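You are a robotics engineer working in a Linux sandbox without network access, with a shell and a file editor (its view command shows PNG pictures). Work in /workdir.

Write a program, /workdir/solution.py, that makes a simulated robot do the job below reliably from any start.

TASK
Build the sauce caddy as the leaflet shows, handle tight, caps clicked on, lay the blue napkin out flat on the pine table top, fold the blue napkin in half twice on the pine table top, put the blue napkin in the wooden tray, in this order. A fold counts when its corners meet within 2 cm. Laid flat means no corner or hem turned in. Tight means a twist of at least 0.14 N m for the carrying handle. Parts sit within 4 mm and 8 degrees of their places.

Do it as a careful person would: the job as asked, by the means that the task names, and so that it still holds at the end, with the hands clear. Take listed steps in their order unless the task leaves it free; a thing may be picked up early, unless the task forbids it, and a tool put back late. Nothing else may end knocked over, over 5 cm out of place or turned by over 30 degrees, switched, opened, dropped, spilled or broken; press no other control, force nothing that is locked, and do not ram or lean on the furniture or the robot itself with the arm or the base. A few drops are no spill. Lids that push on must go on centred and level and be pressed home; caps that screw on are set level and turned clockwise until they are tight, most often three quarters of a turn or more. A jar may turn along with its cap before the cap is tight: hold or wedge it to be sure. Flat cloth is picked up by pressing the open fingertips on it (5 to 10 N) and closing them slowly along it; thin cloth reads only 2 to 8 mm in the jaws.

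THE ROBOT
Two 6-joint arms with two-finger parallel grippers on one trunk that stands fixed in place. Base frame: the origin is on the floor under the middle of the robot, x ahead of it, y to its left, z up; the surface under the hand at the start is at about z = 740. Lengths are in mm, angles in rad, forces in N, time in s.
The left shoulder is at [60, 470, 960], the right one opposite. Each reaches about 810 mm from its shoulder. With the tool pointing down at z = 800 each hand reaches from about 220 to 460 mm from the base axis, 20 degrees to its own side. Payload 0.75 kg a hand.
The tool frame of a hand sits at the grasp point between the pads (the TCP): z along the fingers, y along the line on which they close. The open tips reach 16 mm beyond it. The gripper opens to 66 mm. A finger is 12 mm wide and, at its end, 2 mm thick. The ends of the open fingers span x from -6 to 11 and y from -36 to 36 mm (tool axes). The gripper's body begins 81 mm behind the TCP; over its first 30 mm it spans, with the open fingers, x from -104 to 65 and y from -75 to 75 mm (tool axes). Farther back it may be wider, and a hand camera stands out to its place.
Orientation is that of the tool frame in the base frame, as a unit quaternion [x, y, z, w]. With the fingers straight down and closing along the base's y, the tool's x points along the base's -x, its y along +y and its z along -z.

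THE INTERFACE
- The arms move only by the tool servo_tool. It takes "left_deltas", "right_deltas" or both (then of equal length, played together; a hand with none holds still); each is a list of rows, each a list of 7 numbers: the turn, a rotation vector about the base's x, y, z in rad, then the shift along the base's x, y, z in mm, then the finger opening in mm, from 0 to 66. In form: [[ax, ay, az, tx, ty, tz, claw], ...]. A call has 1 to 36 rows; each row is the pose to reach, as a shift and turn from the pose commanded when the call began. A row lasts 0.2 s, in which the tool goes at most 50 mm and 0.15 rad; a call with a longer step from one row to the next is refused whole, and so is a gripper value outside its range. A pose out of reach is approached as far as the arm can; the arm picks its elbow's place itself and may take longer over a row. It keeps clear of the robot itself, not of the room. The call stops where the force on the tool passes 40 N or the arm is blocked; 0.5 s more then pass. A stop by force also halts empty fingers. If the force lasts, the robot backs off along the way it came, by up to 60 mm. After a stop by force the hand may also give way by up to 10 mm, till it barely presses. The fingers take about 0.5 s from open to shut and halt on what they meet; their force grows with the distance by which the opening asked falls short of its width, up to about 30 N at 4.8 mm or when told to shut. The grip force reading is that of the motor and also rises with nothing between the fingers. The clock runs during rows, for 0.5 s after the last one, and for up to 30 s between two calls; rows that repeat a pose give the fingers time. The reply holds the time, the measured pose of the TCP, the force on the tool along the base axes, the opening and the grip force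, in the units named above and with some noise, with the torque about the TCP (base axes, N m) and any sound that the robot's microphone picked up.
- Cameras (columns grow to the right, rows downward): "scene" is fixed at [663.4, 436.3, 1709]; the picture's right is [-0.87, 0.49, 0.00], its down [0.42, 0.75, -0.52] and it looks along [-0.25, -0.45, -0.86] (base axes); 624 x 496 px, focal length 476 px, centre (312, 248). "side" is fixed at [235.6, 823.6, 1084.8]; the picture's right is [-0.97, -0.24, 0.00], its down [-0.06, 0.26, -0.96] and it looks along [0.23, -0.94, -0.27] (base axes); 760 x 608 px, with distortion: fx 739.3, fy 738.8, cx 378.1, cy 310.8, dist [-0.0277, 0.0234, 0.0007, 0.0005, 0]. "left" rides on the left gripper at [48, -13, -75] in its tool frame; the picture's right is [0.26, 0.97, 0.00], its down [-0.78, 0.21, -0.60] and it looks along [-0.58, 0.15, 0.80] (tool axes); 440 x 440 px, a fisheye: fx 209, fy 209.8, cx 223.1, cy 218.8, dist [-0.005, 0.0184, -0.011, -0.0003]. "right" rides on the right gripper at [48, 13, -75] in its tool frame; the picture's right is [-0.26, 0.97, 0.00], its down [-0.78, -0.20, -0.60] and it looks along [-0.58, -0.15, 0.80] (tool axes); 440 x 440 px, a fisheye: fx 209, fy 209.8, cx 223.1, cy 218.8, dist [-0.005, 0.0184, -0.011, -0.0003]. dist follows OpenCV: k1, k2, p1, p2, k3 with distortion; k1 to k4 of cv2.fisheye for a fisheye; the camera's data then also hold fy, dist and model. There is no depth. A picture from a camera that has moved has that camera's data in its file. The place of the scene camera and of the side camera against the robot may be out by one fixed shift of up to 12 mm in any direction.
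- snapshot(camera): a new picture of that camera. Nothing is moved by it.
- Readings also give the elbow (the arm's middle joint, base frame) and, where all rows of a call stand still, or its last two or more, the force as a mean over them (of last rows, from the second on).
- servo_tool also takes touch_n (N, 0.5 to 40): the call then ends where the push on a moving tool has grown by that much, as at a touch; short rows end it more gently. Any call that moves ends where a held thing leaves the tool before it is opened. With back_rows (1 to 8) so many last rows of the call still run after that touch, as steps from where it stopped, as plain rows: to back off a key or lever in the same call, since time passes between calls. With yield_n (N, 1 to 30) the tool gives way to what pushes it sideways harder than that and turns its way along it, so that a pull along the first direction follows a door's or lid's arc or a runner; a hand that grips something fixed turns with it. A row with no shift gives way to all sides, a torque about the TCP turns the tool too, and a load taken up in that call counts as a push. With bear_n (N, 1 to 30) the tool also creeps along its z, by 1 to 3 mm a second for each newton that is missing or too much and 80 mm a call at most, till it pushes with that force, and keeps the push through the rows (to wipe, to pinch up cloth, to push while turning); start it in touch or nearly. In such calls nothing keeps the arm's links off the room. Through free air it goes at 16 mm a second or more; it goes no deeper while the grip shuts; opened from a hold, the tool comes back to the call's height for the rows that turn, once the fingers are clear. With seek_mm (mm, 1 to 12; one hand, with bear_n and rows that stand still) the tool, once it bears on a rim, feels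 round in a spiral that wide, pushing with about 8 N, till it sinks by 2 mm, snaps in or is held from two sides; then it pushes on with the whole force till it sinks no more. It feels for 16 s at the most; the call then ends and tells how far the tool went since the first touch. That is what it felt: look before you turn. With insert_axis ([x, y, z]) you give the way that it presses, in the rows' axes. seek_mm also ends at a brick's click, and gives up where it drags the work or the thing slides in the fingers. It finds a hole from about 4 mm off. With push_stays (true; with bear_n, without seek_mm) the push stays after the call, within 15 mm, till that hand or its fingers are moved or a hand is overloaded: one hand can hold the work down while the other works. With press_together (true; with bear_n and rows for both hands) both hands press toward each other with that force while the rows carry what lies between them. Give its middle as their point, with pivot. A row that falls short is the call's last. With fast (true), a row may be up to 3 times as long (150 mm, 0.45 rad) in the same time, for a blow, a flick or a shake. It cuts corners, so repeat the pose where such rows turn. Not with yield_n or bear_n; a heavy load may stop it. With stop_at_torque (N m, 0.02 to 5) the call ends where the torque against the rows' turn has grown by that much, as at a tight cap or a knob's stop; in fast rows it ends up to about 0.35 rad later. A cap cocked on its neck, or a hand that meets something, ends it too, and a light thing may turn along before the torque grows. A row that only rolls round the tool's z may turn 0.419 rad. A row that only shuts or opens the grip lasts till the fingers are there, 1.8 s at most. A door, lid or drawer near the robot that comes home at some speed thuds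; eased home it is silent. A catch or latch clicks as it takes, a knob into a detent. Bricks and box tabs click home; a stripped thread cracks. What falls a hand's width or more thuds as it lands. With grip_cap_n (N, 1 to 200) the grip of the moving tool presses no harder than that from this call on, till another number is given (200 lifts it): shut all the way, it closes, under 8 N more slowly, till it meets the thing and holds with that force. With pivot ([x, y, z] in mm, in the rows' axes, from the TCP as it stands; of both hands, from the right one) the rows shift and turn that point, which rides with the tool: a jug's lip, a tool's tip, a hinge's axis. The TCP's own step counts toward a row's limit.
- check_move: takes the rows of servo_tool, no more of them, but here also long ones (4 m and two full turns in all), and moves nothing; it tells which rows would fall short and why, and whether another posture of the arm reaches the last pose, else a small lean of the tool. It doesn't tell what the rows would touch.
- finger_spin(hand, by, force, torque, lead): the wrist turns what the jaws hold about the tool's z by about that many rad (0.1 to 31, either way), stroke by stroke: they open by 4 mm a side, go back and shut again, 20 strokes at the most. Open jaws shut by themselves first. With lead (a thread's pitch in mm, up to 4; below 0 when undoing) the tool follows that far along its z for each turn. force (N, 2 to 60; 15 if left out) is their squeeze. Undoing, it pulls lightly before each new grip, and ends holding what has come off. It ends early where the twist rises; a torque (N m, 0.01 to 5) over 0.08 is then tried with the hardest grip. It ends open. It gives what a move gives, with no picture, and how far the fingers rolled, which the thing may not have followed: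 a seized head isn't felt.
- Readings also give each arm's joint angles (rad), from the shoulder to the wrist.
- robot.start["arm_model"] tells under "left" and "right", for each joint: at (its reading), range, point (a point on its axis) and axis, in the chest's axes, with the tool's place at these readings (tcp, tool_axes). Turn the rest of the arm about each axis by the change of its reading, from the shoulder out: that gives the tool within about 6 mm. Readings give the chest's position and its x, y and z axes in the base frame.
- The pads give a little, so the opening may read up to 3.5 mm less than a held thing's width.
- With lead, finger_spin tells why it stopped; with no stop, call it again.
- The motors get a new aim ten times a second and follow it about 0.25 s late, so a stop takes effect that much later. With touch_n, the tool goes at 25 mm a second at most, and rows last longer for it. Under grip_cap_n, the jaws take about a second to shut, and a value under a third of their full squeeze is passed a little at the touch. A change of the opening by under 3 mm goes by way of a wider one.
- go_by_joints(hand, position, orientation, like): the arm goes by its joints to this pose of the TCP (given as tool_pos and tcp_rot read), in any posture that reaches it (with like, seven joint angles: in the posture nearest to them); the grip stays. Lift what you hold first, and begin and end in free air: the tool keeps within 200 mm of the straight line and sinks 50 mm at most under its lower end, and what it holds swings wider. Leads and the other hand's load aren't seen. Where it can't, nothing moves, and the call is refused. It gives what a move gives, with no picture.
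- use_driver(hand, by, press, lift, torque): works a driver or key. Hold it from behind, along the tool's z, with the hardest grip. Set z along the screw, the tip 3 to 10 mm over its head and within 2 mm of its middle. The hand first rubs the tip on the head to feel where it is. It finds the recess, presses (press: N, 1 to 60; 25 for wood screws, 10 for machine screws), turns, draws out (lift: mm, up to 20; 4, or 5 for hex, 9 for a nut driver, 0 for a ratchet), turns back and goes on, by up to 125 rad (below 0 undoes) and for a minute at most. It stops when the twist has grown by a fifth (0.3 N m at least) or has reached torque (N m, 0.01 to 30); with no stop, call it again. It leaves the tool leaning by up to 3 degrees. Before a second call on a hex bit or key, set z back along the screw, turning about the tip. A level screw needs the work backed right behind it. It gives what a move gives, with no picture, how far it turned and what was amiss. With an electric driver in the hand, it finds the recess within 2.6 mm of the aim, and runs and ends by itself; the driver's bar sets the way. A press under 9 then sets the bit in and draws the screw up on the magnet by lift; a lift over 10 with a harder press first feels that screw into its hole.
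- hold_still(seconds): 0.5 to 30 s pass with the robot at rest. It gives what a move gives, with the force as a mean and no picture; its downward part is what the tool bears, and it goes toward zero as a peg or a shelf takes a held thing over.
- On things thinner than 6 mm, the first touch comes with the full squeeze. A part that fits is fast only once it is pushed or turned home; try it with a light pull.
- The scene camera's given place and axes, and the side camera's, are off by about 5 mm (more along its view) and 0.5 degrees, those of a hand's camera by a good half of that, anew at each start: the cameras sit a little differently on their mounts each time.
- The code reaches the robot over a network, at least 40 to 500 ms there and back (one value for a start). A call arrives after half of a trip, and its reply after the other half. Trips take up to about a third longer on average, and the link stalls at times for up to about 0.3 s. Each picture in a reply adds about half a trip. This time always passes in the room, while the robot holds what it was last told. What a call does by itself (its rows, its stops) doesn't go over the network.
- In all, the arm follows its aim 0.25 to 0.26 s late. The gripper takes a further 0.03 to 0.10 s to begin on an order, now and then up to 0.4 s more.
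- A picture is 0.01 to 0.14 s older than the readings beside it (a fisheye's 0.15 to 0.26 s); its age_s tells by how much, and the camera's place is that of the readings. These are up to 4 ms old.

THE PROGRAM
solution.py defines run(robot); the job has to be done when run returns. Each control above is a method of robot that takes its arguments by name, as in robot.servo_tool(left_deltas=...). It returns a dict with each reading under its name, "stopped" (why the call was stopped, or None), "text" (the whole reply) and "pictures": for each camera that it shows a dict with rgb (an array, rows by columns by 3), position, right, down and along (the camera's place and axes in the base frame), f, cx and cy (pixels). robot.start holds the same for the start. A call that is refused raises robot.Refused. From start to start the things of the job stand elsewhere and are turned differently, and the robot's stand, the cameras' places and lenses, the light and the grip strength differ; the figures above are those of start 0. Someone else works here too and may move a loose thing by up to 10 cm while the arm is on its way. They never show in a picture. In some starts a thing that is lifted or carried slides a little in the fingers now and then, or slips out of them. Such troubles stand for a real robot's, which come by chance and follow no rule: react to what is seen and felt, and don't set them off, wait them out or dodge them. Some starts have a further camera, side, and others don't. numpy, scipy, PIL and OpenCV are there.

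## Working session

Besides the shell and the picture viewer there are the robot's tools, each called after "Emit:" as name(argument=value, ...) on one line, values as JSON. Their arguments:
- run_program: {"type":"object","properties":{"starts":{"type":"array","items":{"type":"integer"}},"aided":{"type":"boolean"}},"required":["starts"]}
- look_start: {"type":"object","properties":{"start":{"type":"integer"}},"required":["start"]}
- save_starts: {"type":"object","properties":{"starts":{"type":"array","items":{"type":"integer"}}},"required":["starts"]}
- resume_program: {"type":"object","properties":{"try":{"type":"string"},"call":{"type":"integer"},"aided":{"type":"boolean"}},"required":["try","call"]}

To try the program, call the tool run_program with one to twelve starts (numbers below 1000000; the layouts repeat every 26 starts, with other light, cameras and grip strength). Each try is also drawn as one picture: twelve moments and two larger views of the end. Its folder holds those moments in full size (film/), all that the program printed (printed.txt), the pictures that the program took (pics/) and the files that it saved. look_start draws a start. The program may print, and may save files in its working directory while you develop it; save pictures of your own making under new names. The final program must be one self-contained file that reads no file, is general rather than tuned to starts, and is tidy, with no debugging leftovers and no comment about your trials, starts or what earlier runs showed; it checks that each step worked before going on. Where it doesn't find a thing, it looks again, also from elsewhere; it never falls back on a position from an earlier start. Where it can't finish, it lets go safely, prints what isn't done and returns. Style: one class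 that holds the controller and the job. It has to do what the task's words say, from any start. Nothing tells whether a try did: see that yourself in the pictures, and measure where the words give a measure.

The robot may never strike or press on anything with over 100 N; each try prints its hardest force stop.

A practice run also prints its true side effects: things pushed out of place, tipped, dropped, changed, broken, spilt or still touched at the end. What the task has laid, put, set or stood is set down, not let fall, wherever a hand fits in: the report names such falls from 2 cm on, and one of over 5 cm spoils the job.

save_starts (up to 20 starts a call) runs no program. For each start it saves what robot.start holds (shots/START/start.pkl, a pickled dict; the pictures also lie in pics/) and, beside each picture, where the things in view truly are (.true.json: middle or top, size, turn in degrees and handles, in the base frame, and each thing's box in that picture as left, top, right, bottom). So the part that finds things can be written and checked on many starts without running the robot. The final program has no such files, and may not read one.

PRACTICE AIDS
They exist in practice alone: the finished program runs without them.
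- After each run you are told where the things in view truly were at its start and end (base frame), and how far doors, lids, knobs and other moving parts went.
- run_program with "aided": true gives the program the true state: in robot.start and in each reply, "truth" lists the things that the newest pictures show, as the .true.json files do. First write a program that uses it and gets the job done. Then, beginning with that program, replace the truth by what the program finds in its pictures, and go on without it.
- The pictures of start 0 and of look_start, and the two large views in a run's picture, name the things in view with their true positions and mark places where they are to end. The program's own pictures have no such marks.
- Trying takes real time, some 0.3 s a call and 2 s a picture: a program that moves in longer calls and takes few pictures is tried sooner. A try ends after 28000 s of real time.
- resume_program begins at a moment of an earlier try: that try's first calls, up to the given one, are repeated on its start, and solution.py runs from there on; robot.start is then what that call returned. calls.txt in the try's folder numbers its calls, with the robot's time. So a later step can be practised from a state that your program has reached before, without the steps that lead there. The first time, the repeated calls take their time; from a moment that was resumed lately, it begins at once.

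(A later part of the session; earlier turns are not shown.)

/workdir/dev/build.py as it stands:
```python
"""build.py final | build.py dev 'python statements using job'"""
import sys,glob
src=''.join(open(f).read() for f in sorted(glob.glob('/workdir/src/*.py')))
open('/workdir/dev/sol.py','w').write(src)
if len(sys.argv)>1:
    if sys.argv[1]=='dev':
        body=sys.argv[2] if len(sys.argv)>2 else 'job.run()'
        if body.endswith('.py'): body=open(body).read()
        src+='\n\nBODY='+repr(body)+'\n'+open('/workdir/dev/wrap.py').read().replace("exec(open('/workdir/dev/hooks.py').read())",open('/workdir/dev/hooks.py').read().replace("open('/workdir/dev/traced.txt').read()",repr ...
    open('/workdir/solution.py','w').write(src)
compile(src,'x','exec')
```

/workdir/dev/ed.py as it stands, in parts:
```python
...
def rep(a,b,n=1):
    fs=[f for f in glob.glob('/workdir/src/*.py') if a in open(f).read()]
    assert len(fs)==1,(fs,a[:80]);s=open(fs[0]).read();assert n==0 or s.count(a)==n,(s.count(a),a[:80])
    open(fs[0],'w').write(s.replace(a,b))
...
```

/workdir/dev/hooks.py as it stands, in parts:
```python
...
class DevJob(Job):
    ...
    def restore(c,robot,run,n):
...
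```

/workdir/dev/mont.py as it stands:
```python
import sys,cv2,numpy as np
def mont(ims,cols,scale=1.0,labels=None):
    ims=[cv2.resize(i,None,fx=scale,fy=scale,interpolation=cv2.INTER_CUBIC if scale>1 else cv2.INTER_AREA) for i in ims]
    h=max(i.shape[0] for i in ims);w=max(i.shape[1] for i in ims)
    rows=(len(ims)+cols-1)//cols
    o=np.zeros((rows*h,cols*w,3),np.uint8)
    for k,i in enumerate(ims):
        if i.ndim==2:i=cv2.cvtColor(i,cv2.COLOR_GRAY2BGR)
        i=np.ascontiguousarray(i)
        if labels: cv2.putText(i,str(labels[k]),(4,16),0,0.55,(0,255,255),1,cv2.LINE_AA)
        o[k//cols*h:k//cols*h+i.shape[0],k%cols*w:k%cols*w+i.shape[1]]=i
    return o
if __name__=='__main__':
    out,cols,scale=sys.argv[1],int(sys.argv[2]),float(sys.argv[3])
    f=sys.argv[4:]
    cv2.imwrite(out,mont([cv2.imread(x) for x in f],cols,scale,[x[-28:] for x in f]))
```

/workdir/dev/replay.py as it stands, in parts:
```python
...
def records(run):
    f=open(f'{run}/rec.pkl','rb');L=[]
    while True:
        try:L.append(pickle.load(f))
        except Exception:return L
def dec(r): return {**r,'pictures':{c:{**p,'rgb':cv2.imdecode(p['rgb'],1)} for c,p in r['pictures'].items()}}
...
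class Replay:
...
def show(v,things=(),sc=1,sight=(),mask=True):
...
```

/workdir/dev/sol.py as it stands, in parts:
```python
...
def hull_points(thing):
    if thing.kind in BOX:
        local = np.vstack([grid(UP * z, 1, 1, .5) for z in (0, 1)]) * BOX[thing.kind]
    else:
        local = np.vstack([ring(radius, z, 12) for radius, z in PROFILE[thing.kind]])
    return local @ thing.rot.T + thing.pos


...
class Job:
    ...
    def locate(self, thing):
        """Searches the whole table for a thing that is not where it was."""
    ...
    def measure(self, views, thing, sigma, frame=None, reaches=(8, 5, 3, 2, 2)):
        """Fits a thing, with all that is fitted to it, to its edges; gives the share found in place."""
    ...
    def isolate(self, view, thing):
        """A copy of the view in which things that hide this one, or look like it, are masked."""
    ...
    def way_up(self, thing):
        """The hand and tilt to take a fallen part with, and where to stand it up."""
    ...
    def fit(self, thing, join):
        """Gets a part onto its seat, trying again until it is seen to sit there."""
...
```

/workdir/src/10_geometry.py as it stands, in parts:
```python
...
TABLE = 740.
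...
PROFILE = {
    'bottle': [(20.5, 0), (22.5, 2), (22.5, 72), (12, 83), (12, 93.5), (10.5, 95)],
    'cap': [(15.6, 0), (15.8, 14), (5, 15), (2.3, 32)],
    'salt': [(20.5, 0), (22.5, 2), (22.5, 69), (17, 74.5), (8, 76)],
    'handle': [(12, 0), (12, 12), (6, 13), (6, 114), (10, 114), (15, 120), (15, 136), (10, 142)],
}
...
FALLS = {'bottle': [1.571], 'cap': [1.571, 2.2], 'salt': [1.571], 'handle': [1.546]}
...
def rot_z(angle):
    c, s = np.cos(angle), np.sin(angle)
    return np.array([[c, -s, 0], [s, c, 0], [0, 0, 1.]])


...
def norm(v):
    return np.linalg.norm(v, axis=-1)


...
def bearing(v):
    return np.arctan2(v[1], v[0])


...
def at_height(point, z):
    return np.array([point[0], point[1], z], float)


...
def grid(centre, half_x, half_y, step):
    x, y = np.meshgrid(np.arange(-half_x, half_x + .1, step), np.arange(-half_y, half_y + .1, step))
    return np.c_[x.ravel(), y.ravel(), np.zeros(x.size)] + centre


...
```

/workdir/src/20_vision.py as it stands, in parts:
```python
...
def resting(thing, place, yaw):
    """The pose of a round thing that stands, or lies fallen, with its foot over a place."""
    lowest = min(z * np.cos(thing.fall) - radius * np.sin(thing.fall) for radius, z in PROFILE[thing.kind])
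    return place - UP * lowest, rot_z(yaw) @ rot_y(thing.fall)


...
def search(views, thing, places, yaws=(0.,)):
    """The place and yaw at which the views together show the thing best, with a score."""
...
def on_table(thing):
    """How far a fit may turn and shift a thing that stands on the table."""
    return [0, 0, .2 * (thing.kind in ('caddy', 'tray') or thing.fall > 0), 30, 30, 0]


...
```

View /workdir/v/a.png

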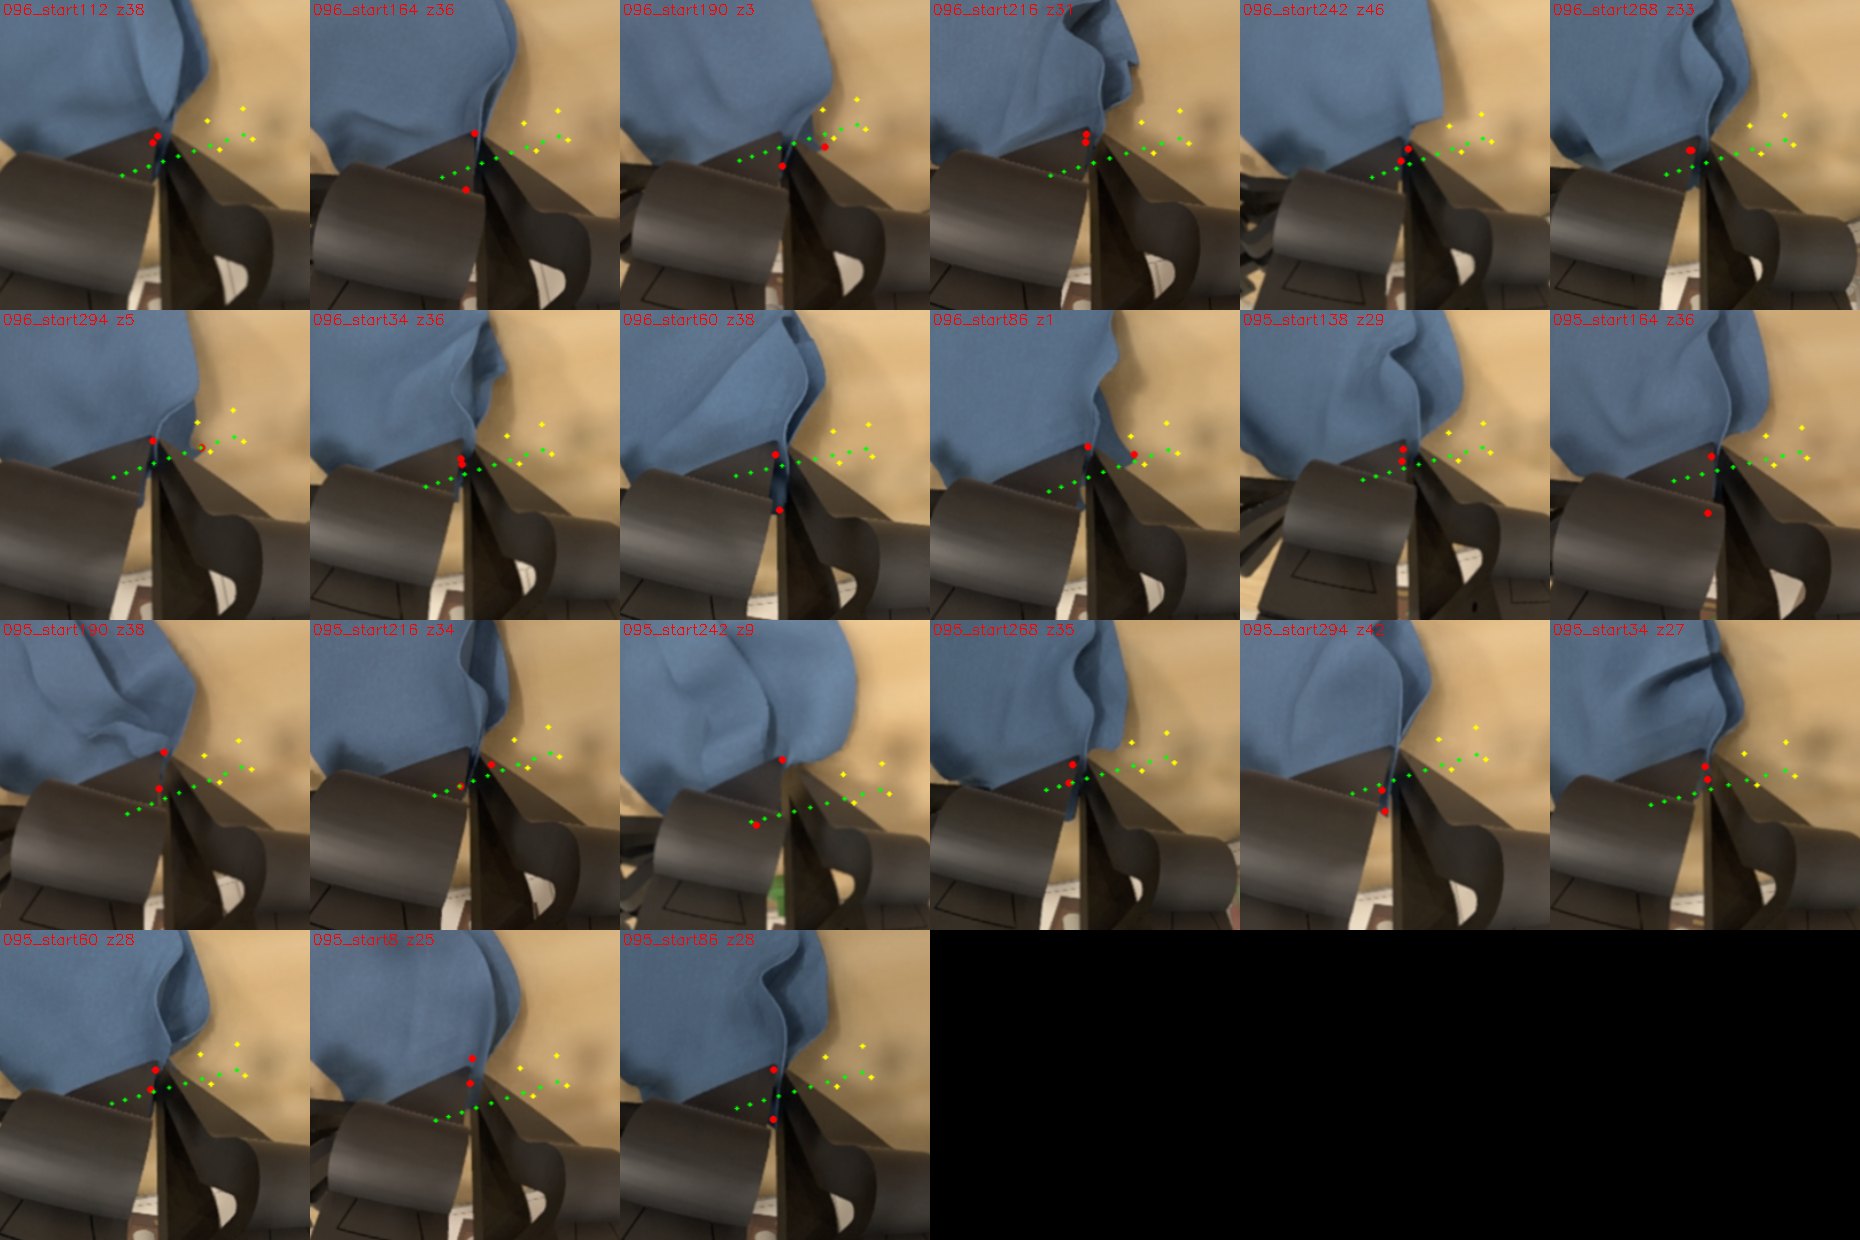

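```bash
cd /workdir/dev; cat replay.py | head -40; cat > z1.py <<'E'
from replay import *
d='/workdir/runs/097_start72';L=records(d)
ims=[]
for n,c,mm in ((319,(402,-20,755),200),(320,(402,-20,755),200),(330,(415,-260,750),330),(349,(330,-120,790),400)):
    for p in dec(L[n][2])['pictures'].values():
        v=np.array(c)-p['position'];x=np.array([v@p['right'],v@p['down'],v@p['along']]);th=np.arctan2(np.hypot(*x[:2]),x[2])
        u=np.array([p['cx'],p['cy']])+p['f']*th*x[:2]/np.hypot(*x[:2]);sz=520;k=sz/(mm*p['f']/np.linalg.norm(v))
        ims.append(cv2.warpAffine(p['rgb'][...,::-1],np.array([[k,0,sz/2-k*u[0]],[0,k,sz/2-k*u[1]]]),(sz,sz),flags=cv2.INTER_CUBIC))
cv2.imwrite('/workdir/v/a.png',np.vstack([np.hstack(ims[:2]),np.hstack(ims[2:4])]))
E
python3 z1.py
```

```text
import pickle,sys,os,glob,time
os.environ.setdefault('OMP_NUM_THREADS','1');os.environ.setdefault('OPENBLAS_NUM_THREADS','1')
from sol import *
import sol
from mont import mont
cv2.setNumThreads(1)
exec(open('/workdir/dev/hooks.py').read())
def records(run):
    f=open(f'{run}/rec.pkl','rb');L=[]
    while True:
        try:L.append(pickle.load(f))
        except Exception:return L
def dec(r): return {**r,'pictures':{c:{**p,'rgb':cv2.imdecode(p['rgb'],1)} for c,p in r['pictures'].items()}}
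class End(BaseException):pass
class Replay:
    class Refused(Exception):pass
    def __init__(s,run,stop=None): s.L=records(run);s.start=dec(s.L[0][2]);s.n=0;s.stop=stop
    def __getattr__(s,name):
        def f(**k):
            s.n+=1
            if s.n>=len(s.L) or s.L[s.n][0]!=name or (s.stop and s.n>s.stop): raise End(s.n,name)
            return dec(s.L[s.n][2])
        return f
def rundir(s,n=None): return sorted(glob.glob(f'/workdir/runs/{"%03d"%n if n else "*"}_start{s}'))[-1]
def mk(run,stop=None,log='/dev/null'):
    j=DevJob(Replay(run,stop));j.logfile=log;return j
COL=dict(red=(0,0,255),green=(0,255,0),yellow=(0,255,255),blue=(255,0,0),brown=(0,70,140),white=(255,255,255),dark=(120,0,120),pine=(90,110,110))
def paint(v): return np.clip(sum(v.maps[k][...,None]/255*np.array(c) for k,c in COL.items()),0,255).astype(np.uint8)
def dots(im,uv,sc,col,r=7):
    for u in np.reshape(uv,(-1,2)):
        if np.abs(u).max()<2000:cv2.circle(im,tuple((((u+.5)*sc-.5)*8).astype(int).tolist()),r,col,-1,cv2.LINE_AA,3)
def show(v,things=(),sc=1,sight=(),mask=True):
    im=cv2.resize(v.smooth[...,::-1],None,fx=sc,fy=sc,interpolation=cv2.INTER_CUBIC)
    if mask:cv2.drawContours(im,cv2.findContours(cv2.resize(v.free,None,fx=sc,fy=sc,interpolation=0),cv2.RETR_LIST,1)[0],-1,(160,0,160),1)
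    for t in things:
        if t.pos is None:continue
        P=template('leaflet')[0] if t.kind=='leaflet' else np.vstack([e[0] for e in outlines(t,(v.pos-t.pos)@t.rot)])
        dots(im,project(v,P@t.rot.T+t.pos),sc,(255,255,0))
    for s in sight:
        if s.view is v:dots(im,s.pixels,sc,(0,0,255))
```

View /workdir/v/a.png

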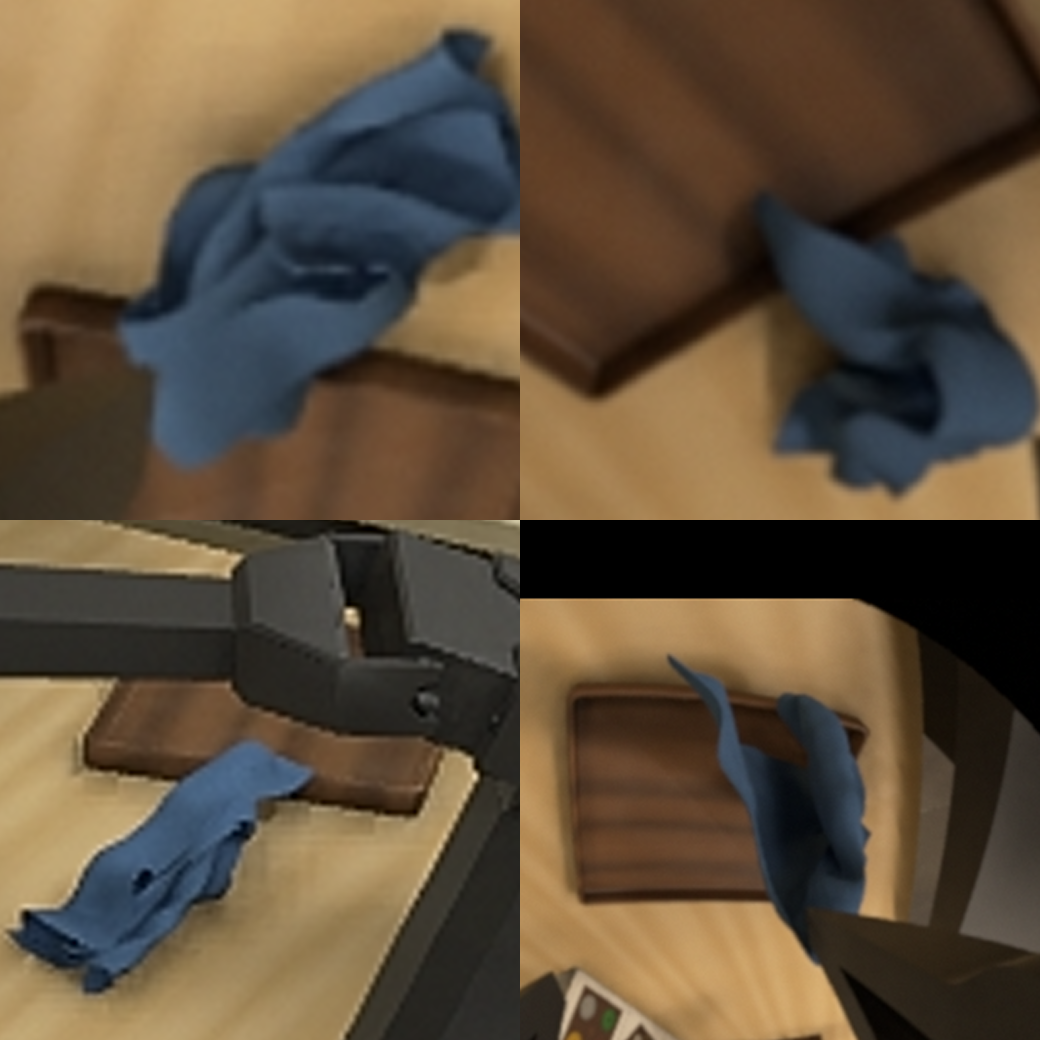

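```bash
cd /workdir/dev; python3 build.py; grep -n "FALLS\|PROFILE =\|FALLEN_GRASP" -A3 ../src/10_geometry.py | head -50; sed -n '/^def resting/,/^def /p;/^def search/,/^def /p;/^def template/,/^def /p;/^def outlines/,/^def /p' ../src/20_vision.py; cat > z2.py <<'E'
from replay import *
r=Replay('/workdir/runs/097_start58');r.start=dec(r.L[212][2]);
j=DevJob.restore(r,'097_start58',212);j.logfile='/dev/null'
for k in range(213):j.reading.update({a:b for a,b in r.L[k][2].items() if a!='pictures'})
ims=[]
def examine(self, views, thing, radius):
        near, thing.pos = at_height(hull_points(thing).mean(0), TABLE), None
        masked, fits = [self.isolate(view, thing) for view in views], []
        for thing.fall, yaw in [(0., 0.), *product(FALLS[thing.kind], np.arange(20) * np.pi / 10)]:
            foot = near - rot_z(yaw)[:, 0] * np.sin(thing.fall) * PROFILE[thing.kind][-1][1] / 2
            score, place, _ = search(masked, thing, grid(foot, radius, radius, 5), [yaw])
            thing.pos, thing.rot = resting(thing, place, yaw)
            share = self.measure(views, thing, on_table(thing), reaches=(12, 7, 4, 2)) if score > 0 else 0
            fits.append((.7 * share + .3 * score + .05 * (not thing.fall), thing.pos, thing.rot, thing.fall))
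            print(round(thing.fall,2),round(np.degrees(yaw)),round(share,2),round(score,2),thing.pos.round(),thing.rot[:,2].round(2))
        sureness, thing.pos, thing.rot, thing.fall = max(fits, key=lambda fit: fit[0])
        ims.append(show(views[-1],[thing],2))
        return sureness
DevJob.examine=examine
j.things['yellow bottle'].pos=None
j.locate(j.things['yellow bottle'])
cv2.imwrite('/workdir/v/a.png',np.hstack(ims))
E
python3 z2.py
```

```text
47:PROFILE = {
48-    'bottle': [(20.5, 0), (22.5, 2), (22.5, 72), (12, 83), (12, 93.5), (10.5, 95)],
49-    'cap': [(15.6, 0), (15.8, 14), (5, 15), (2.3, 32)],
50-    'salt': [(20.5, 0), (22.5, 2), (22.5, 69), (17, 74.5), (8, 76)],
--
59:FALLS = {'bottle': [1.571], 'cap': [1.571, 2.2], 'salt': [1.571], 'handle': [1.546]}
60:FALLEN_GRASP = {'bottle': (58., (3, 0, 6), 45.), 'cap': (8., (3, 0, 9), 32.),
61-                'salt': (56., (3, 0, 6), 45.), 'handle': (75., (3, 0, 7), 12.)}
62-CAP_TILTS = (-.6, .85)  # The tool's tilts at which it can set a cap on the table.
63-BOX = {'caddy': (68., 68., 28.), 'tray': (110., 110., 22.), 'table': (350., 700., 0.)}
def resting(thing, place, yaw):
    """The pose of a round thing that stands, or lies fallen, with its foot over a place."""
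    lowest = min(z * np.cos(thing.fall) - radius * np.sin(thing.fall) for radius, z in PROFILE[thing.kind])
    return place - UP * lowest, rot_z(yaw) @ rot_y(thing.fall)


def template(thing):
def template(thing):
    """Points within and just outside a thing's outline; x faces the camera if it stands and is round."""
    kind = thing.kind
    if thing.fall:
        radii, heights = np.transpose(PROFILE[kind][4 if kind == 'handle' else 0:])
        along = np.interp((.3, .1, .5, .7, .9), (0, 1), heights[[0, -1]])
        sections = list(zip(np.interp(along, heights, radii), along))
        inside = [(0, y * radius, z) for radius, z in sections for y in (0, -.6, .6)]
        outside = [(0, y * (1.3 * radius + 8), z) for radius, z in sections for y in (-1, 1)]
        outside += [(0, y, z) for y in (-6, 6) for z in (heights[0] - 20, heights[-1] + 12)]
        pos, rot = resting(thing, np.zeros(3), 0)
        return inside @ rot.T + pos, outside @ rot.T + pos
    if kind == 'leaflet':
        slope = np.array([LEAFLET_LEAN, 0, LEAFLET_HEIGHT])
        across = np.linspace(15 - LEAFLET_HALF, LEAFLET_HALF - 15, 9)
        inside = [slope * .05 + (0, y, 0) for y in across]
        inside += [slope * t + (0, y, 0) for t in (.15, .3, .45, .6) for y in across[[0, -1]]]
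        outside = [(-14, y, 0) for y in across]
        outside += [(x, y * (LEAFLET_HALF + 18), z) for x, z in ((4, 0), (8, 12), (14, 24))
                    for y in (-1, 1)]
        return np.array(inside), np.array(outside, float)
    if kind in BOX:
        half_x, half_y, top = BOX[kind]
        edge = np.array([rot_z(k * np.pi / 2) @ (1, t, 0)
                         for k in range(4) for t in np.linspace(-.9, .9, 5)])
        margin = {'caddy': 9, 'tray': 12, 'table': 18}[kind]
        inside = edge * (half_x - margin, half_y - margin, 0) + UP * top * .7
        outside = edge * (half_x + 2 * margin, half_y + 2 * margin, 0) + UP * top / 2
        return np.vstack([(25, 0, top / 2), inside]), outside
    if kind == 'handle':
        return np.vstack([UP * 128, ring(9, 123, 6), ring(9, 134, 6)]), np.vstack(
            [ring(23, 128, 4)[1::2], ring(23, 116, 8)[[1, 7]], ring(23, 140, 8)[3:6]])
    radius, top = {'bottle': (22.5, 80), 'cap': (16, 14), 'salt': (22.5, 72)}[kind]
    inside = [UP * top / 2] + [ring(radius - 6, top * t, 6) for t in (.2, .5, .85)]
    outside = [ring(radius + 8, top * t, 4)[1::2] for t in (.3, .8)]
    outside += [ring(radius + 8, -2, 8)[[7, 0, 1]], ring(radius + 8, top + 10, 8)[3:6]]
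    return np.vstack(inside), np.vstack(outside)


def contrast(view, thing, places, yaw):
def search(views, thing, places, yaws=(0.,)):
    """The place and yaw at which the views together show the thing best, with a score."""
    if thing.kind not in ('table', 'leaflet'):
        core = places + template(thing)[0][0]
        votes = sum(sample(np.minimum(view.maps[thing.colour], view.real), project(view, core))
                    for view in views)
        places = places[votes >= .35 * votes.max()]
    best = (-np.inf, None, None)
    for yaw in yaws:
        scores, weights = np.array([contrast(view, thing, places, yaw)
                                    for view in views]).transpose(1, 0, 2)
        total = (scores * weights).sum(0) / (weights.sum(0) + .04 + .04 * len(views))
        if total.max() > best[0]:
            best = (float(total.max()), places[total.argmax()].copy(), yaw)
    return best


def brassiness(view, pos, rot):
def outlines(thing, eye):
    """The thing's edges as (points, tangents, normals, material within), in its own frame."""
    if thing.kind in PROFILE:
        edge = np.array(round_outline(PROFILE[thing.kind], eye))
        if thing.fitted:
            edge = edge[:, edge[0, :, 2] + thing.pos[2] > TABLE + BOX['caddy'][2] + 2]
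        if thing.kind == 'handle':
            knob = edge[0, :, 2] > 113
            return [(*edge[:, knob], 'brown'), (*edge[:, ~knob], None)]
        return [(*edge, None if thing.kind == 'salt' else thing.colour + ' tint')]
    if thing.kind == 'corner':
        hem, flank = np.array([1., 0, 0]), np.array([0., thing.side, 0])
        return [(np.outer(np.linspace(-12, -length, 20), along), np.tile(along, (20, 1)),
                 np.tile(outward, (20, 1)), thing.colour)
                for along, outward, length in ((flank, hem, 90), (hem, flank, 70))]
    edge = box_outline(BOX[thing.kind], eye)
    if thing.kind == 'table':
        edge = edge[:, edge[2, :, 0] < .5]
    found = [(*edge, thing.colour)]
    if thing.kind == 'caddy':
        spokes = ring(1, 0, 32)
        found += [(spokes * WELL_RADIUS + (x * WELL_OFFSET, y * WELL_OFFSET, BOX['caddy'][2]),
                   np.cross(UP, spokes), spokes, 'well') for x, y in WELL_OF.values()]
    return found


def trace(view, thing, edge, reach):
0.0 0 0.04 0.67 [318. 359. 740.] [-0.  0.  1.]
1.57 0 0.12 0.58 [277. 364. 763.] [ 0.96 -0.28 -0.  ]
1.57 18 0.07 0.43 [299. 331. 763.] [ 0.94  0.35 -0.  ]
1.57 36 0.24 0.36 [325. 327. 763.] [ 0.58  0.81 -0.  ]
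1.57 54 0.27 0.31 [326. 326. 763.] [ 0.54  0.84 -0.  ]
1.57 72 0.07 0.34 [292. 347. 763.] [ 0.38  0.92 -0.  ]
1.57 90 0.07 0.37 [301. 347. 763.] [-0.12  0.99 -0.  ]
1.57 108 0.3 0.48 [337. 317. 763.] [-0.57  0.82 -0.  ]
1.57 126 0.41 0.51 [344. 338. 763.] [-0.83  0.56 -0.  ]
1.57 144 0.45 0.48 [346. 337. 763.] [-0.83  0.56 -0.  ]
1.57 162 0.15 0.33 [319. 357. 763.] [-0.9   0.44 -0.  ]
1.57 180 0.11 0.27 [312. 365. 763.] [-0.98  0.19 -0.  ]
1.57 198 0.12 0.21 [314. 373. 763.] [-0.94 -0.34 -0.  ]
1.57 216 0.16 0.09 [314. 384. 763.] [-0.55 -0.84 -0.  ]
1.57 234 0.14 0.17 [315. 383. 763.] [-0.54 -0.84 -0.  ]
1.57 252 0.14 0.14 [298. 389. 763.] [-0.27 -0.96 -0.  ]
1.57 270 0.08 0.19 [334. 361. 763.] [-0.09 -1.   -0.  ]
1.57 288 0.1 0.2 [295. 377. 763.] [ 0.48 -0.88 -0.  ]
1.57 306 0.55 0.5 [288. 376. 763.] [ 0.83 -0.56 -0.  ]
1.57 324 0.57 0.87 [276. 385. 763.] [ 0.83 -0.56 -0.  ]
1.57 342 0.57 0.86 [276. 384. 763.] [ 0.83 -0.56 -0.  ]
0.0 0 0.17 0.56 [336. 343. 740.] [ 0. -0.  1.]
1.57 0 0.33 0.54 [272. 377. 763.] [ 0.91 -0.41 -0.  ]
1.57 18 0.05 0.39 [314. 329. 763.] [ 0.85  0.53 -0.  ]
1.57 36 0.22 0.35 [326. 326. 763.] [ 0.53  0.85 -0.  ]
1.57 54 0.24 0.31 [326. 326. 763.] [ 0.51  0.86 -0.  ]
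1.57 72 0.22 0.3 [327. 326. 763.] [ 0.5   0.87 -0.  ]
1.57 90 0.08 0.32 [304. 337. 763.] [-0.14  0.99 -0.  ]
1.57 108 0.13 0.45 [327. 334. 763.] [-0.59  0.81 -0.  ]
1.57 126 0.46 0.49 [346. 337. 763.] [-0.82  0.57 -0.  ]
1.57 144 0.35 0.43 [338. 342. 763.] [-0.83  0.56 -0.  ]
1.57 162 0.28 0.39 [328. 349. 763.] [-0.83  0.56 -0.  ]
1.57 180 0.09 0.28 [319. 360. 763.] [-0.96  0.28 -0.  ]
1.57 198 0.09 0.18 [312. 371. 763.] [-0.98 -0.21 -0.  ]
1.57 216 0.09 0.2 [310. 373. 763.] [-0.9  -0.43 -0.  ]
1.57 234 0.19 0.19 [349. 360. 763.] [-0.58 -0.81 -0.  ]
1.57 252 0.21 0.23 [348. 361. 763.] [-0.54 -0.84 -0.  ]
1.57 270 0.06 0.23 [332. 362. 763.] [-0.08 -1.   -0.  ]
1.57 288 0.06 0.3 [323. 357. 763.] [ 0.5  -0.86 -0.  ]
1.57 306 0.56 0.68 [276. 384. 763.] [ 0.82 -0.57 -0.  ]
1.57 324 0.55 0.83 [276. 384. 763.] [ 0.83 -0.56 -0.  ]
1.57 342 0.54 0.78 [276. 384. 763.] [ 0.83 -0.56 -0.  ]
```

View /workdir/v/a.png

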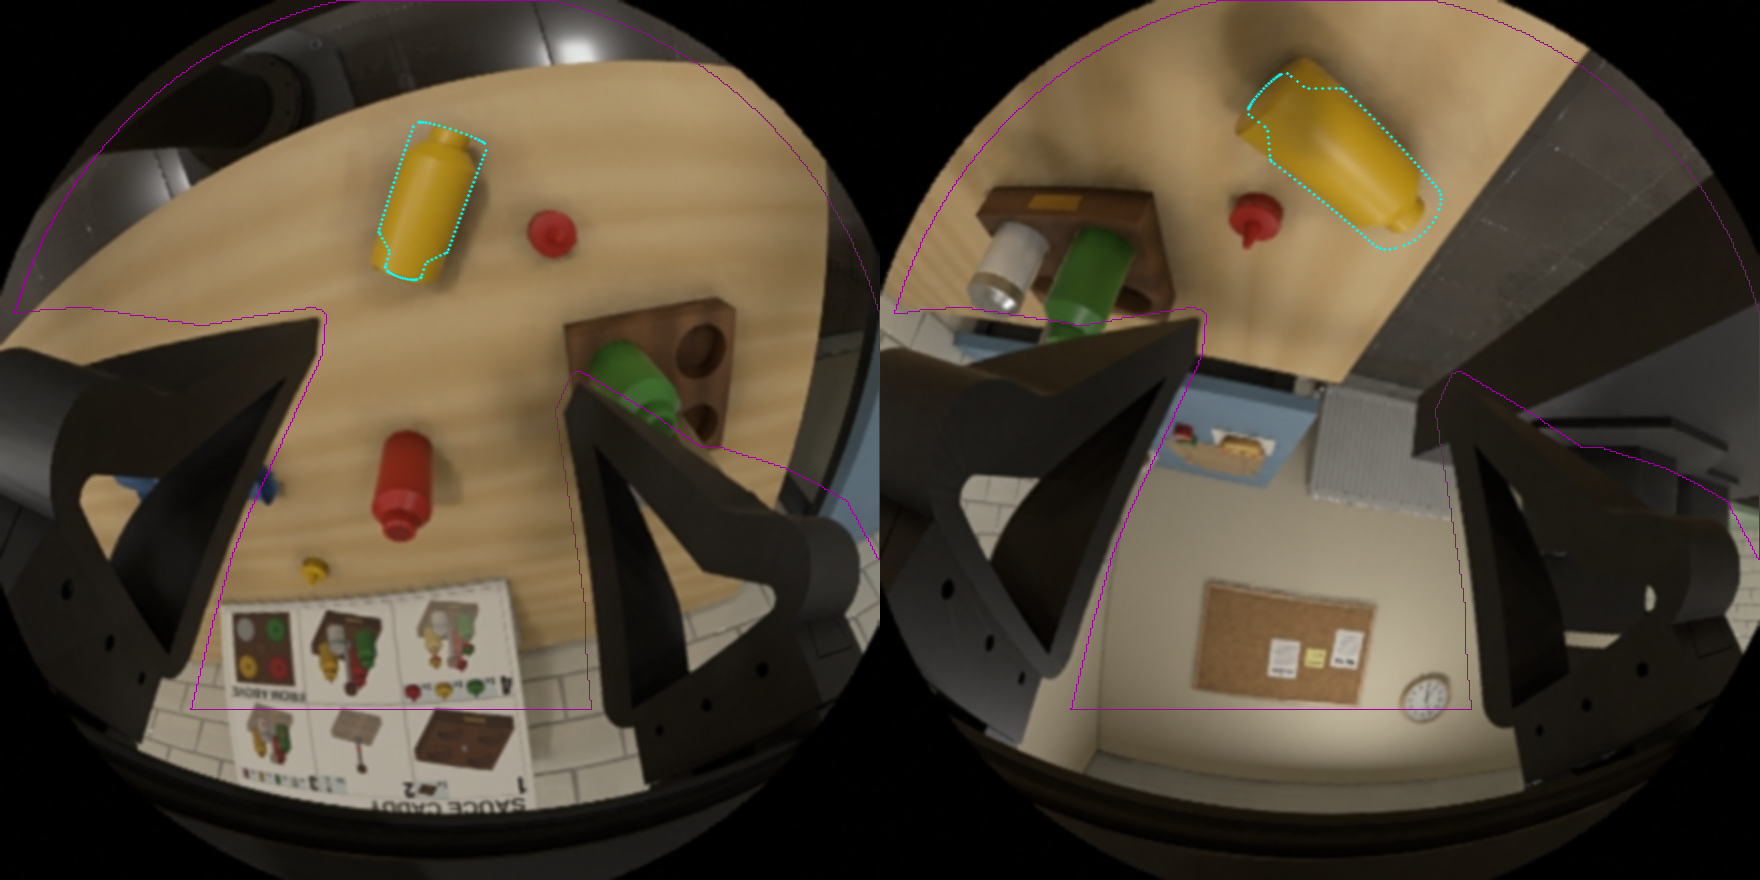

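```bash
cd /workdir/dev; cat ed.py; cat > e1.py <<'E'
from ed import *
rep('''        sureness, thing.pos, thing.rot, thing.fall = max(fits, key=lambda fit: fit[0])
        return sureness
''','''        sureness, thing.pos, thing.rot, thing.fall = max(fits, key=lambda fit: fit[0])
        if thing.fall:
            self.tell_head_from_foot(views, thing)
        return sureness

    def tell_head_from_foot(self, views, thing):
        """Turns a fallen part's pose end for end, if its edges fit better that way."""
        foot, axis, fits = thing.pos, thing.rot[:, 2], []
        for end, way in ((foot, axis), (foot + axis * PROFILE[thing.kind][-1][1], -axis)):
            thing.pos, thing.rot = resting(thing, at_height(end, TABLE), bearing(way))
            fits.append((self.measure(views, thing, on_table(thing)), thing.pos, thing.rot))
        _, thing.pos, thing.rot = max(fits, key=lambda fit: fit[0])
''')
E
python3 e1.py; python3 build.py; cat > z2.py <<'E'
from replay import *
r=Replay('/workdir/runs/097_start58');r.start=dec(r.L[212][2]);
j=DevJob.restore(r,'097_start58',212);j.logfile='/dev/stdout'
for k in range(213):j.reading.update({a:b for a,b in r.L[k][2].items() if a!='pictures'})
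t=j.things['yellow bottle'];t.pos=None
j.locate(t);print(t.pos,t.rot[:,2]);print(j.way_up(t))
E
python3 z2.py; cat ../src/10_geometry.py
```

```text
import glob
def rep(a,b,n=1):
    fs=[f for f in glob.glob('/workdir/src/*.py') if a in open(f).read()]
    assert len(fs)==1,(fs,a[:80]);s=open(fs[0]).read();assert n==0 or s.count(a)==n,(s.count(a),a[:80])
    open(fs[0],'w').write(s.replace(a,b))
def span(a,z,b):
    """replace from the start of a up to (not including) z"""
    fs=[f for f in glob.glob('/workdir/src/*.py') if a in open(f).read()]
    assert len(fs)==1,(fs,a[:80]);s=open(fs[0]).read();assert s.count(a)==1,a
    i=s.index(a);k=len(s) if z is None else s.index(z,i+len(a))
    open(fs[0],'w').write(s[:i]+b+s[k:])
def fn(b):
    """replace the function or method of the same name"""
    import re
    m=re.search(r'^( *)def (\w+)\(',b,re.M);ind,name=m.groups();a=f'\n{ind}def {name}('
    fs=[f for f in glob.glob('/workdir/src/*.py') if a in open(f).read()];assert len(fs)==1,(fs,name)
    s=open(fs[0]).read();i=s.index(a)+1
    e=re.search(r'\n\n+(?= {0,%d}\S)|\n*\Z'%len(ind),s[i:])
    open(fs[0],'w').write(s[:i]+b.strip('\n')+s[i+e.start():])
[352.9  331.73 762.51] [-0.83  0.56 -0.  ]
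['left', np.float64(1.371), array([404.04, 249.27, 740.  ])]
"""Builds the sauce caddy, then spreads the napkin, folds it twice and lays it in the tray.

Lengths are in mm and angles in rad. A pose is a position and a rotation matrix in the base
frame. The arms and cameras are calibrated against the things on the table at the start, and
every thing is looked at again just before and after it is handled.
"""
from itertools import permutations, product
from types import SimpleNamespace as Record

import cv2
import numpy as np
from scipy.interpolate import CubicHermiteSpline
from scipy.ndimage import gaussian_filter1d, minimum_filter1d
from scipy.spatial import KDTree
from scipy.spatial.transform import Rotation

FAR, LEFT, UP = np.eye(3)
TABLE = 740.
GAMMA = 1.9
TIME_LIMIT = 2400.  # After this many seconds the napkin is not taken up anew.

STEPS = ('build the sauce caddy', 'lay the napkin flat', 'fold it in half', 'fold it in half again',
         'put it in the tray')

# The robot.
HANDS = ('left', 'right')
SIDE = {'left': 1, 'right': -1}
OTHER = {'left': 'right', 'right': 'left'}
SHOULDER = {hand: np.array([60., 470. * SIDE[hand], 960.]) for hand in HANDS}
UPPER_ARM, CRANK, FOREARM, HAND_LENGTH = 305.94, 0.1974, 300., 199.7
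JOINT_LOW = np.array([-2.9, -1.7, 0.52, -2.9, -1.7, -2.9])
JOINT_HIGH = np.array([2.9, 1.205, 2.9, 2.9, 2.08, 2.9])
STAND = np.array([162., 860.])  # The x and z of the upper front edge of the robot's body, with its margin.
WRIST_STIFFNESS = 16.  # N m for each rad.
OPEN, HOVER = 66., 55.
FINGERTIP = np.array([3.7, 0., 16.])
TILTS = np.array([0, .15, .3, .45, .6, .7, .8, .9, 1., 1.2, 1.45, -.15, -.3, -.5])
# The inner and outer edge of the shut finger on the tool's +y side: (outward along y, tip, root).
FINGER_EDGES = [(-1, (-2.7, .15, 12), (-19.7, 5, -35)), (1, (9.35, 2.85, 12), (14.7, 14.65, -15))]
# The left hand's first views: its place, the spot it points at, its heading. The right mirrors it.
SURVEY = [(330, 540, 1090, 430, 440, -.3), (500, 600, 1040, 520, 420, -1.4),
          (540, 340, 1020, 530, 290, -2.2), (390, 380, 980, 400, 240, -.4),
          (320, 230, 1110, 450, 170, -.2), (400, 50, 1050, 500, -20, -.5),
          (410, 100, 990, 450, 190, 1.), (470, 310, 1010, 620, 300, 0.)]

# The things. Round ones are given by their outline, as (radius, height) from the foot up.
PROFILE = {
    'bottle': [(20.5, 0), (22.5, 2), (22.5, 72), (12, 83), (12, 93.5), (10.5, 95)],
    'cap': [(15.6, 0), (15.8, 14), (5, 15), (2.3, 32)],
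    'salt': [(20.5, 0), (22.5, 2), (22.5, 69), (17, 74.5), (8, 76)],
    'handle': [(12, 0), (12, 12), (6, 13), (6, 114), (10, 114), (15, 120), (15, 136), (10, 142)],
}
CYLINDERS = {'bottle': [(22.5, 0, 78), (12, 78, 95)], 'cap': [(16, 0, 14), (5, 14, 32)],
             'salt': [(22.5, 0, 76)], 'handle': [(12, 0, 12), (6, 12, 114), (15, 114, 142)]}
# Where each part is gripped: the height on it, that point's place in the tool frame, the width there.
GRASP = {'bottle': (90., (3, 0, 11), 24.), 'cap': (8., (3, 0, 11), 32.),
         'salt': (62., (3, 0, 9), 45.), 'handle': (128., (0, 0, 4), 30.)}
# The tilts at which fallen parts come to rest, and where they are gripped then.
FALLS = {'bottle': [1.571], 'cap': [1.571, 2.2], 'salt': [1.571], 'handle': [1.546]}
FALLEN_GRASP = {'bottle': (58., (3, 0, 6), 45.), 'cap': (8., (3, 0, 9), 32.),
                'salt': (56., (3, 0, 6), 45.), 'handle': (75., (3, 0, 7), 12.)}
CAP_TILTS = (-.6, .85)  # The tool's tilts at which it can set a cap on the table.
BOX = {'caddy': (68., 68., 28.), 'tray': (110., 110., 22.), 'table': (350., 700., 0.)}
WELL_OFFSET, WELL_RADIUS, WELL_FLOOR = 36., 23.4, 8.
CAP_SEAT = 84.
NAPKIN, FLAT, HALVED = 300., 289., 145.
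LEAFLET_HALF, LEAFLET_LEAN, LEAFLET_HEIGHT, LEAFLET_DEPTH = 210., 152., 265., 193.
SAUCES = ('green', 'yellow', 'red')
# The leaflet's plan, seen from above with the caddy's brass plate toward -y.
WELL_OF = {'red': (-1, 1), 'yellow': (1, 1), 'green': (-1, -1), 'white': (1, -1)}


# ---------------------------------------------------------------- geometry

def rot_x(angle):
    c, s = np.cos(angle), np.sin(angle)
    return np.array([[1., 0, 0], [0, c, -s], [0, s, c]])


def rot_y(angle):
    c, s = np.cos(angle), np.sin(angle)
    return np.array([[c, 0, s], [0, 1., 0], [-s, 0, c]])


def rot_z(angle):
    c, s = np.cos(angle), np.sin(angle)
    return np.array([[c, -s, 0], [s, c, 0], [0, 0, 1.]])


def turn(vector):
    return cv2.Rodrigues(np.array(vector, float))[0]


def turn_vector(rot):
    return Rotation.from_matrix(rot).as_rotvec()


def norm(v):
    return np.linalg.norm(v, axis=-1)


def unit(v):
    return v / (norm(v)[..., None] + 1e-9)


def bearing(v):
    return np.arctan2(v[1], v[0])


def wrap(angle, period=2 * np.pi):
    return (angle + period / 2) % period - period / 2


def least_turned(rot, former):
    """Of the four rotations in which a square looks the same, the nearest to the former one."""
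    return rot_z(wrap(bearing((rot @ former.T)[:, 0]), np.pi / 2)) @ former


def at_height(point, z):
    return np.array([point[0], point[1], z], float)


def compose(a, b):
    return a[0] + a[1] @ b[0], a[1] @ b[1]


def invert(pose):
    return -pose[0] @ pose[1], pose[1].T


def ring(radius, z, count):
    angle = np.arange(count) * 2 * np.pi / count
    return np.c_[radius * np.cos(angle), radius * np.sin(angle), np.full(count, float(z))]


def grid(centre, half_x, half_y, step):
    x, y = np.meshgrid(np.arange(-half_x, half_x + .1, step), np.arange(-half_y, half_y + .1, step))
    return np.c_[x.ravel(), y.ravel(), np.zeros(x.size)] + centre


def pointing(heading, tilt=0., spin=0.):
    """A tool that points down, tilted toward the heading, then spun about its own z."""
    return rot_z(heading) @ rot_y(np.pi - tilt) @ rot_z(spin)


def aimed(direction, heading):
    """A tool that points along the direction, with its camera looking toward the heading."""
    z = unit(direction)
    y = unit(np.cross(rot_z(heading)[:, 0], z))
    return np.c_[np.cross(y, z), y, z]


def arm_frames(hand, q):
    """Elbow, wrist and tool rotation at the joint angles q."""
    sign = -SIDE[hand]
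    upper = rot_z(sign * q[0]) @ rot_y(q[1] + CRANK)
    fore = upper @ rot_y(q[2] - CRANK)
    elbow = SHOULDER[hand] + upper[:, 2] * UPPER_ARM
    rot = fore @ rot_z(sign * q[3]) @ rot_y(q[4]) @ rot_z(sign * q[5])
    return elbow, elbow + fore[:, 2] * FOREARM, rot


def forward(hand, q):
    _, wrist, rot = arm_frames(hand, q)
    return wrist + rot[:, 2] * HAND_LENGTH, rot


def inverse(hand, pos, rot, roll=0.):
    """Joint angles for a pose, the forearm's nearest to roll; beyond reach, the stretched arm's."""
    sign = -SIDE[hand]
    wrist = pos - rot[:, 2] * HAND_LENGTH - SHOULDER[hand]
    span = norm(wrist)
    heading, pitch = bearing(wrist), np.arccos(wrist[2] / span)
    excess = UPPER_ARM ** 2 - FOREARM ** 2
    upper = pitch - np.arccos(min(1., (span ** 2 + excess) / (2 * UPPER_ARM * span)))
    fore = pitch + np.arccos(np.clip((span ** 2 - excess) / (2 * FOREARM * span), -1, 1))
    m = (rot_z(heading) @ rot_y(fore)).T @ rot
    bend = 1 if np.cos(sign * np.arctan2(m[1, 2], m[0, 2]) - roll) > 0 else -1
    return np.array([sign * heading, upper - CRANK, fore - upper + CRANK,
                     sign * bearing(bend * m[:, 2]), bend * np.arccos(np.clip(m[2, 2], -1, 1)),
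                     sign * np.arctan2(bend * m[2, 1], -bend * m[2, 0])])


def sag(q):
    """How far the joints give way under the arm's weight."""
    upper, fore = np.sin([q[1] + CRANK, q[1] + q[2]])
    return np.array([0, .019 * upper + .008 * fore, .007 * fore, 0, 0, 0])


def within_limits(q):
    return ((q > JOINT_LOW) & (q < JOINT_HIGH)).all(-1)


def between(a, b, count):
    """Evenly spaced poses after a, up to b."""
    swing = turn_vector(b[1] @ a[1].T)
    return [(a[0] + (b[0] - a[0]) * t, turn(swing * t) @ a[1])
            for t in np.arange(1, count + 1) / count]
```

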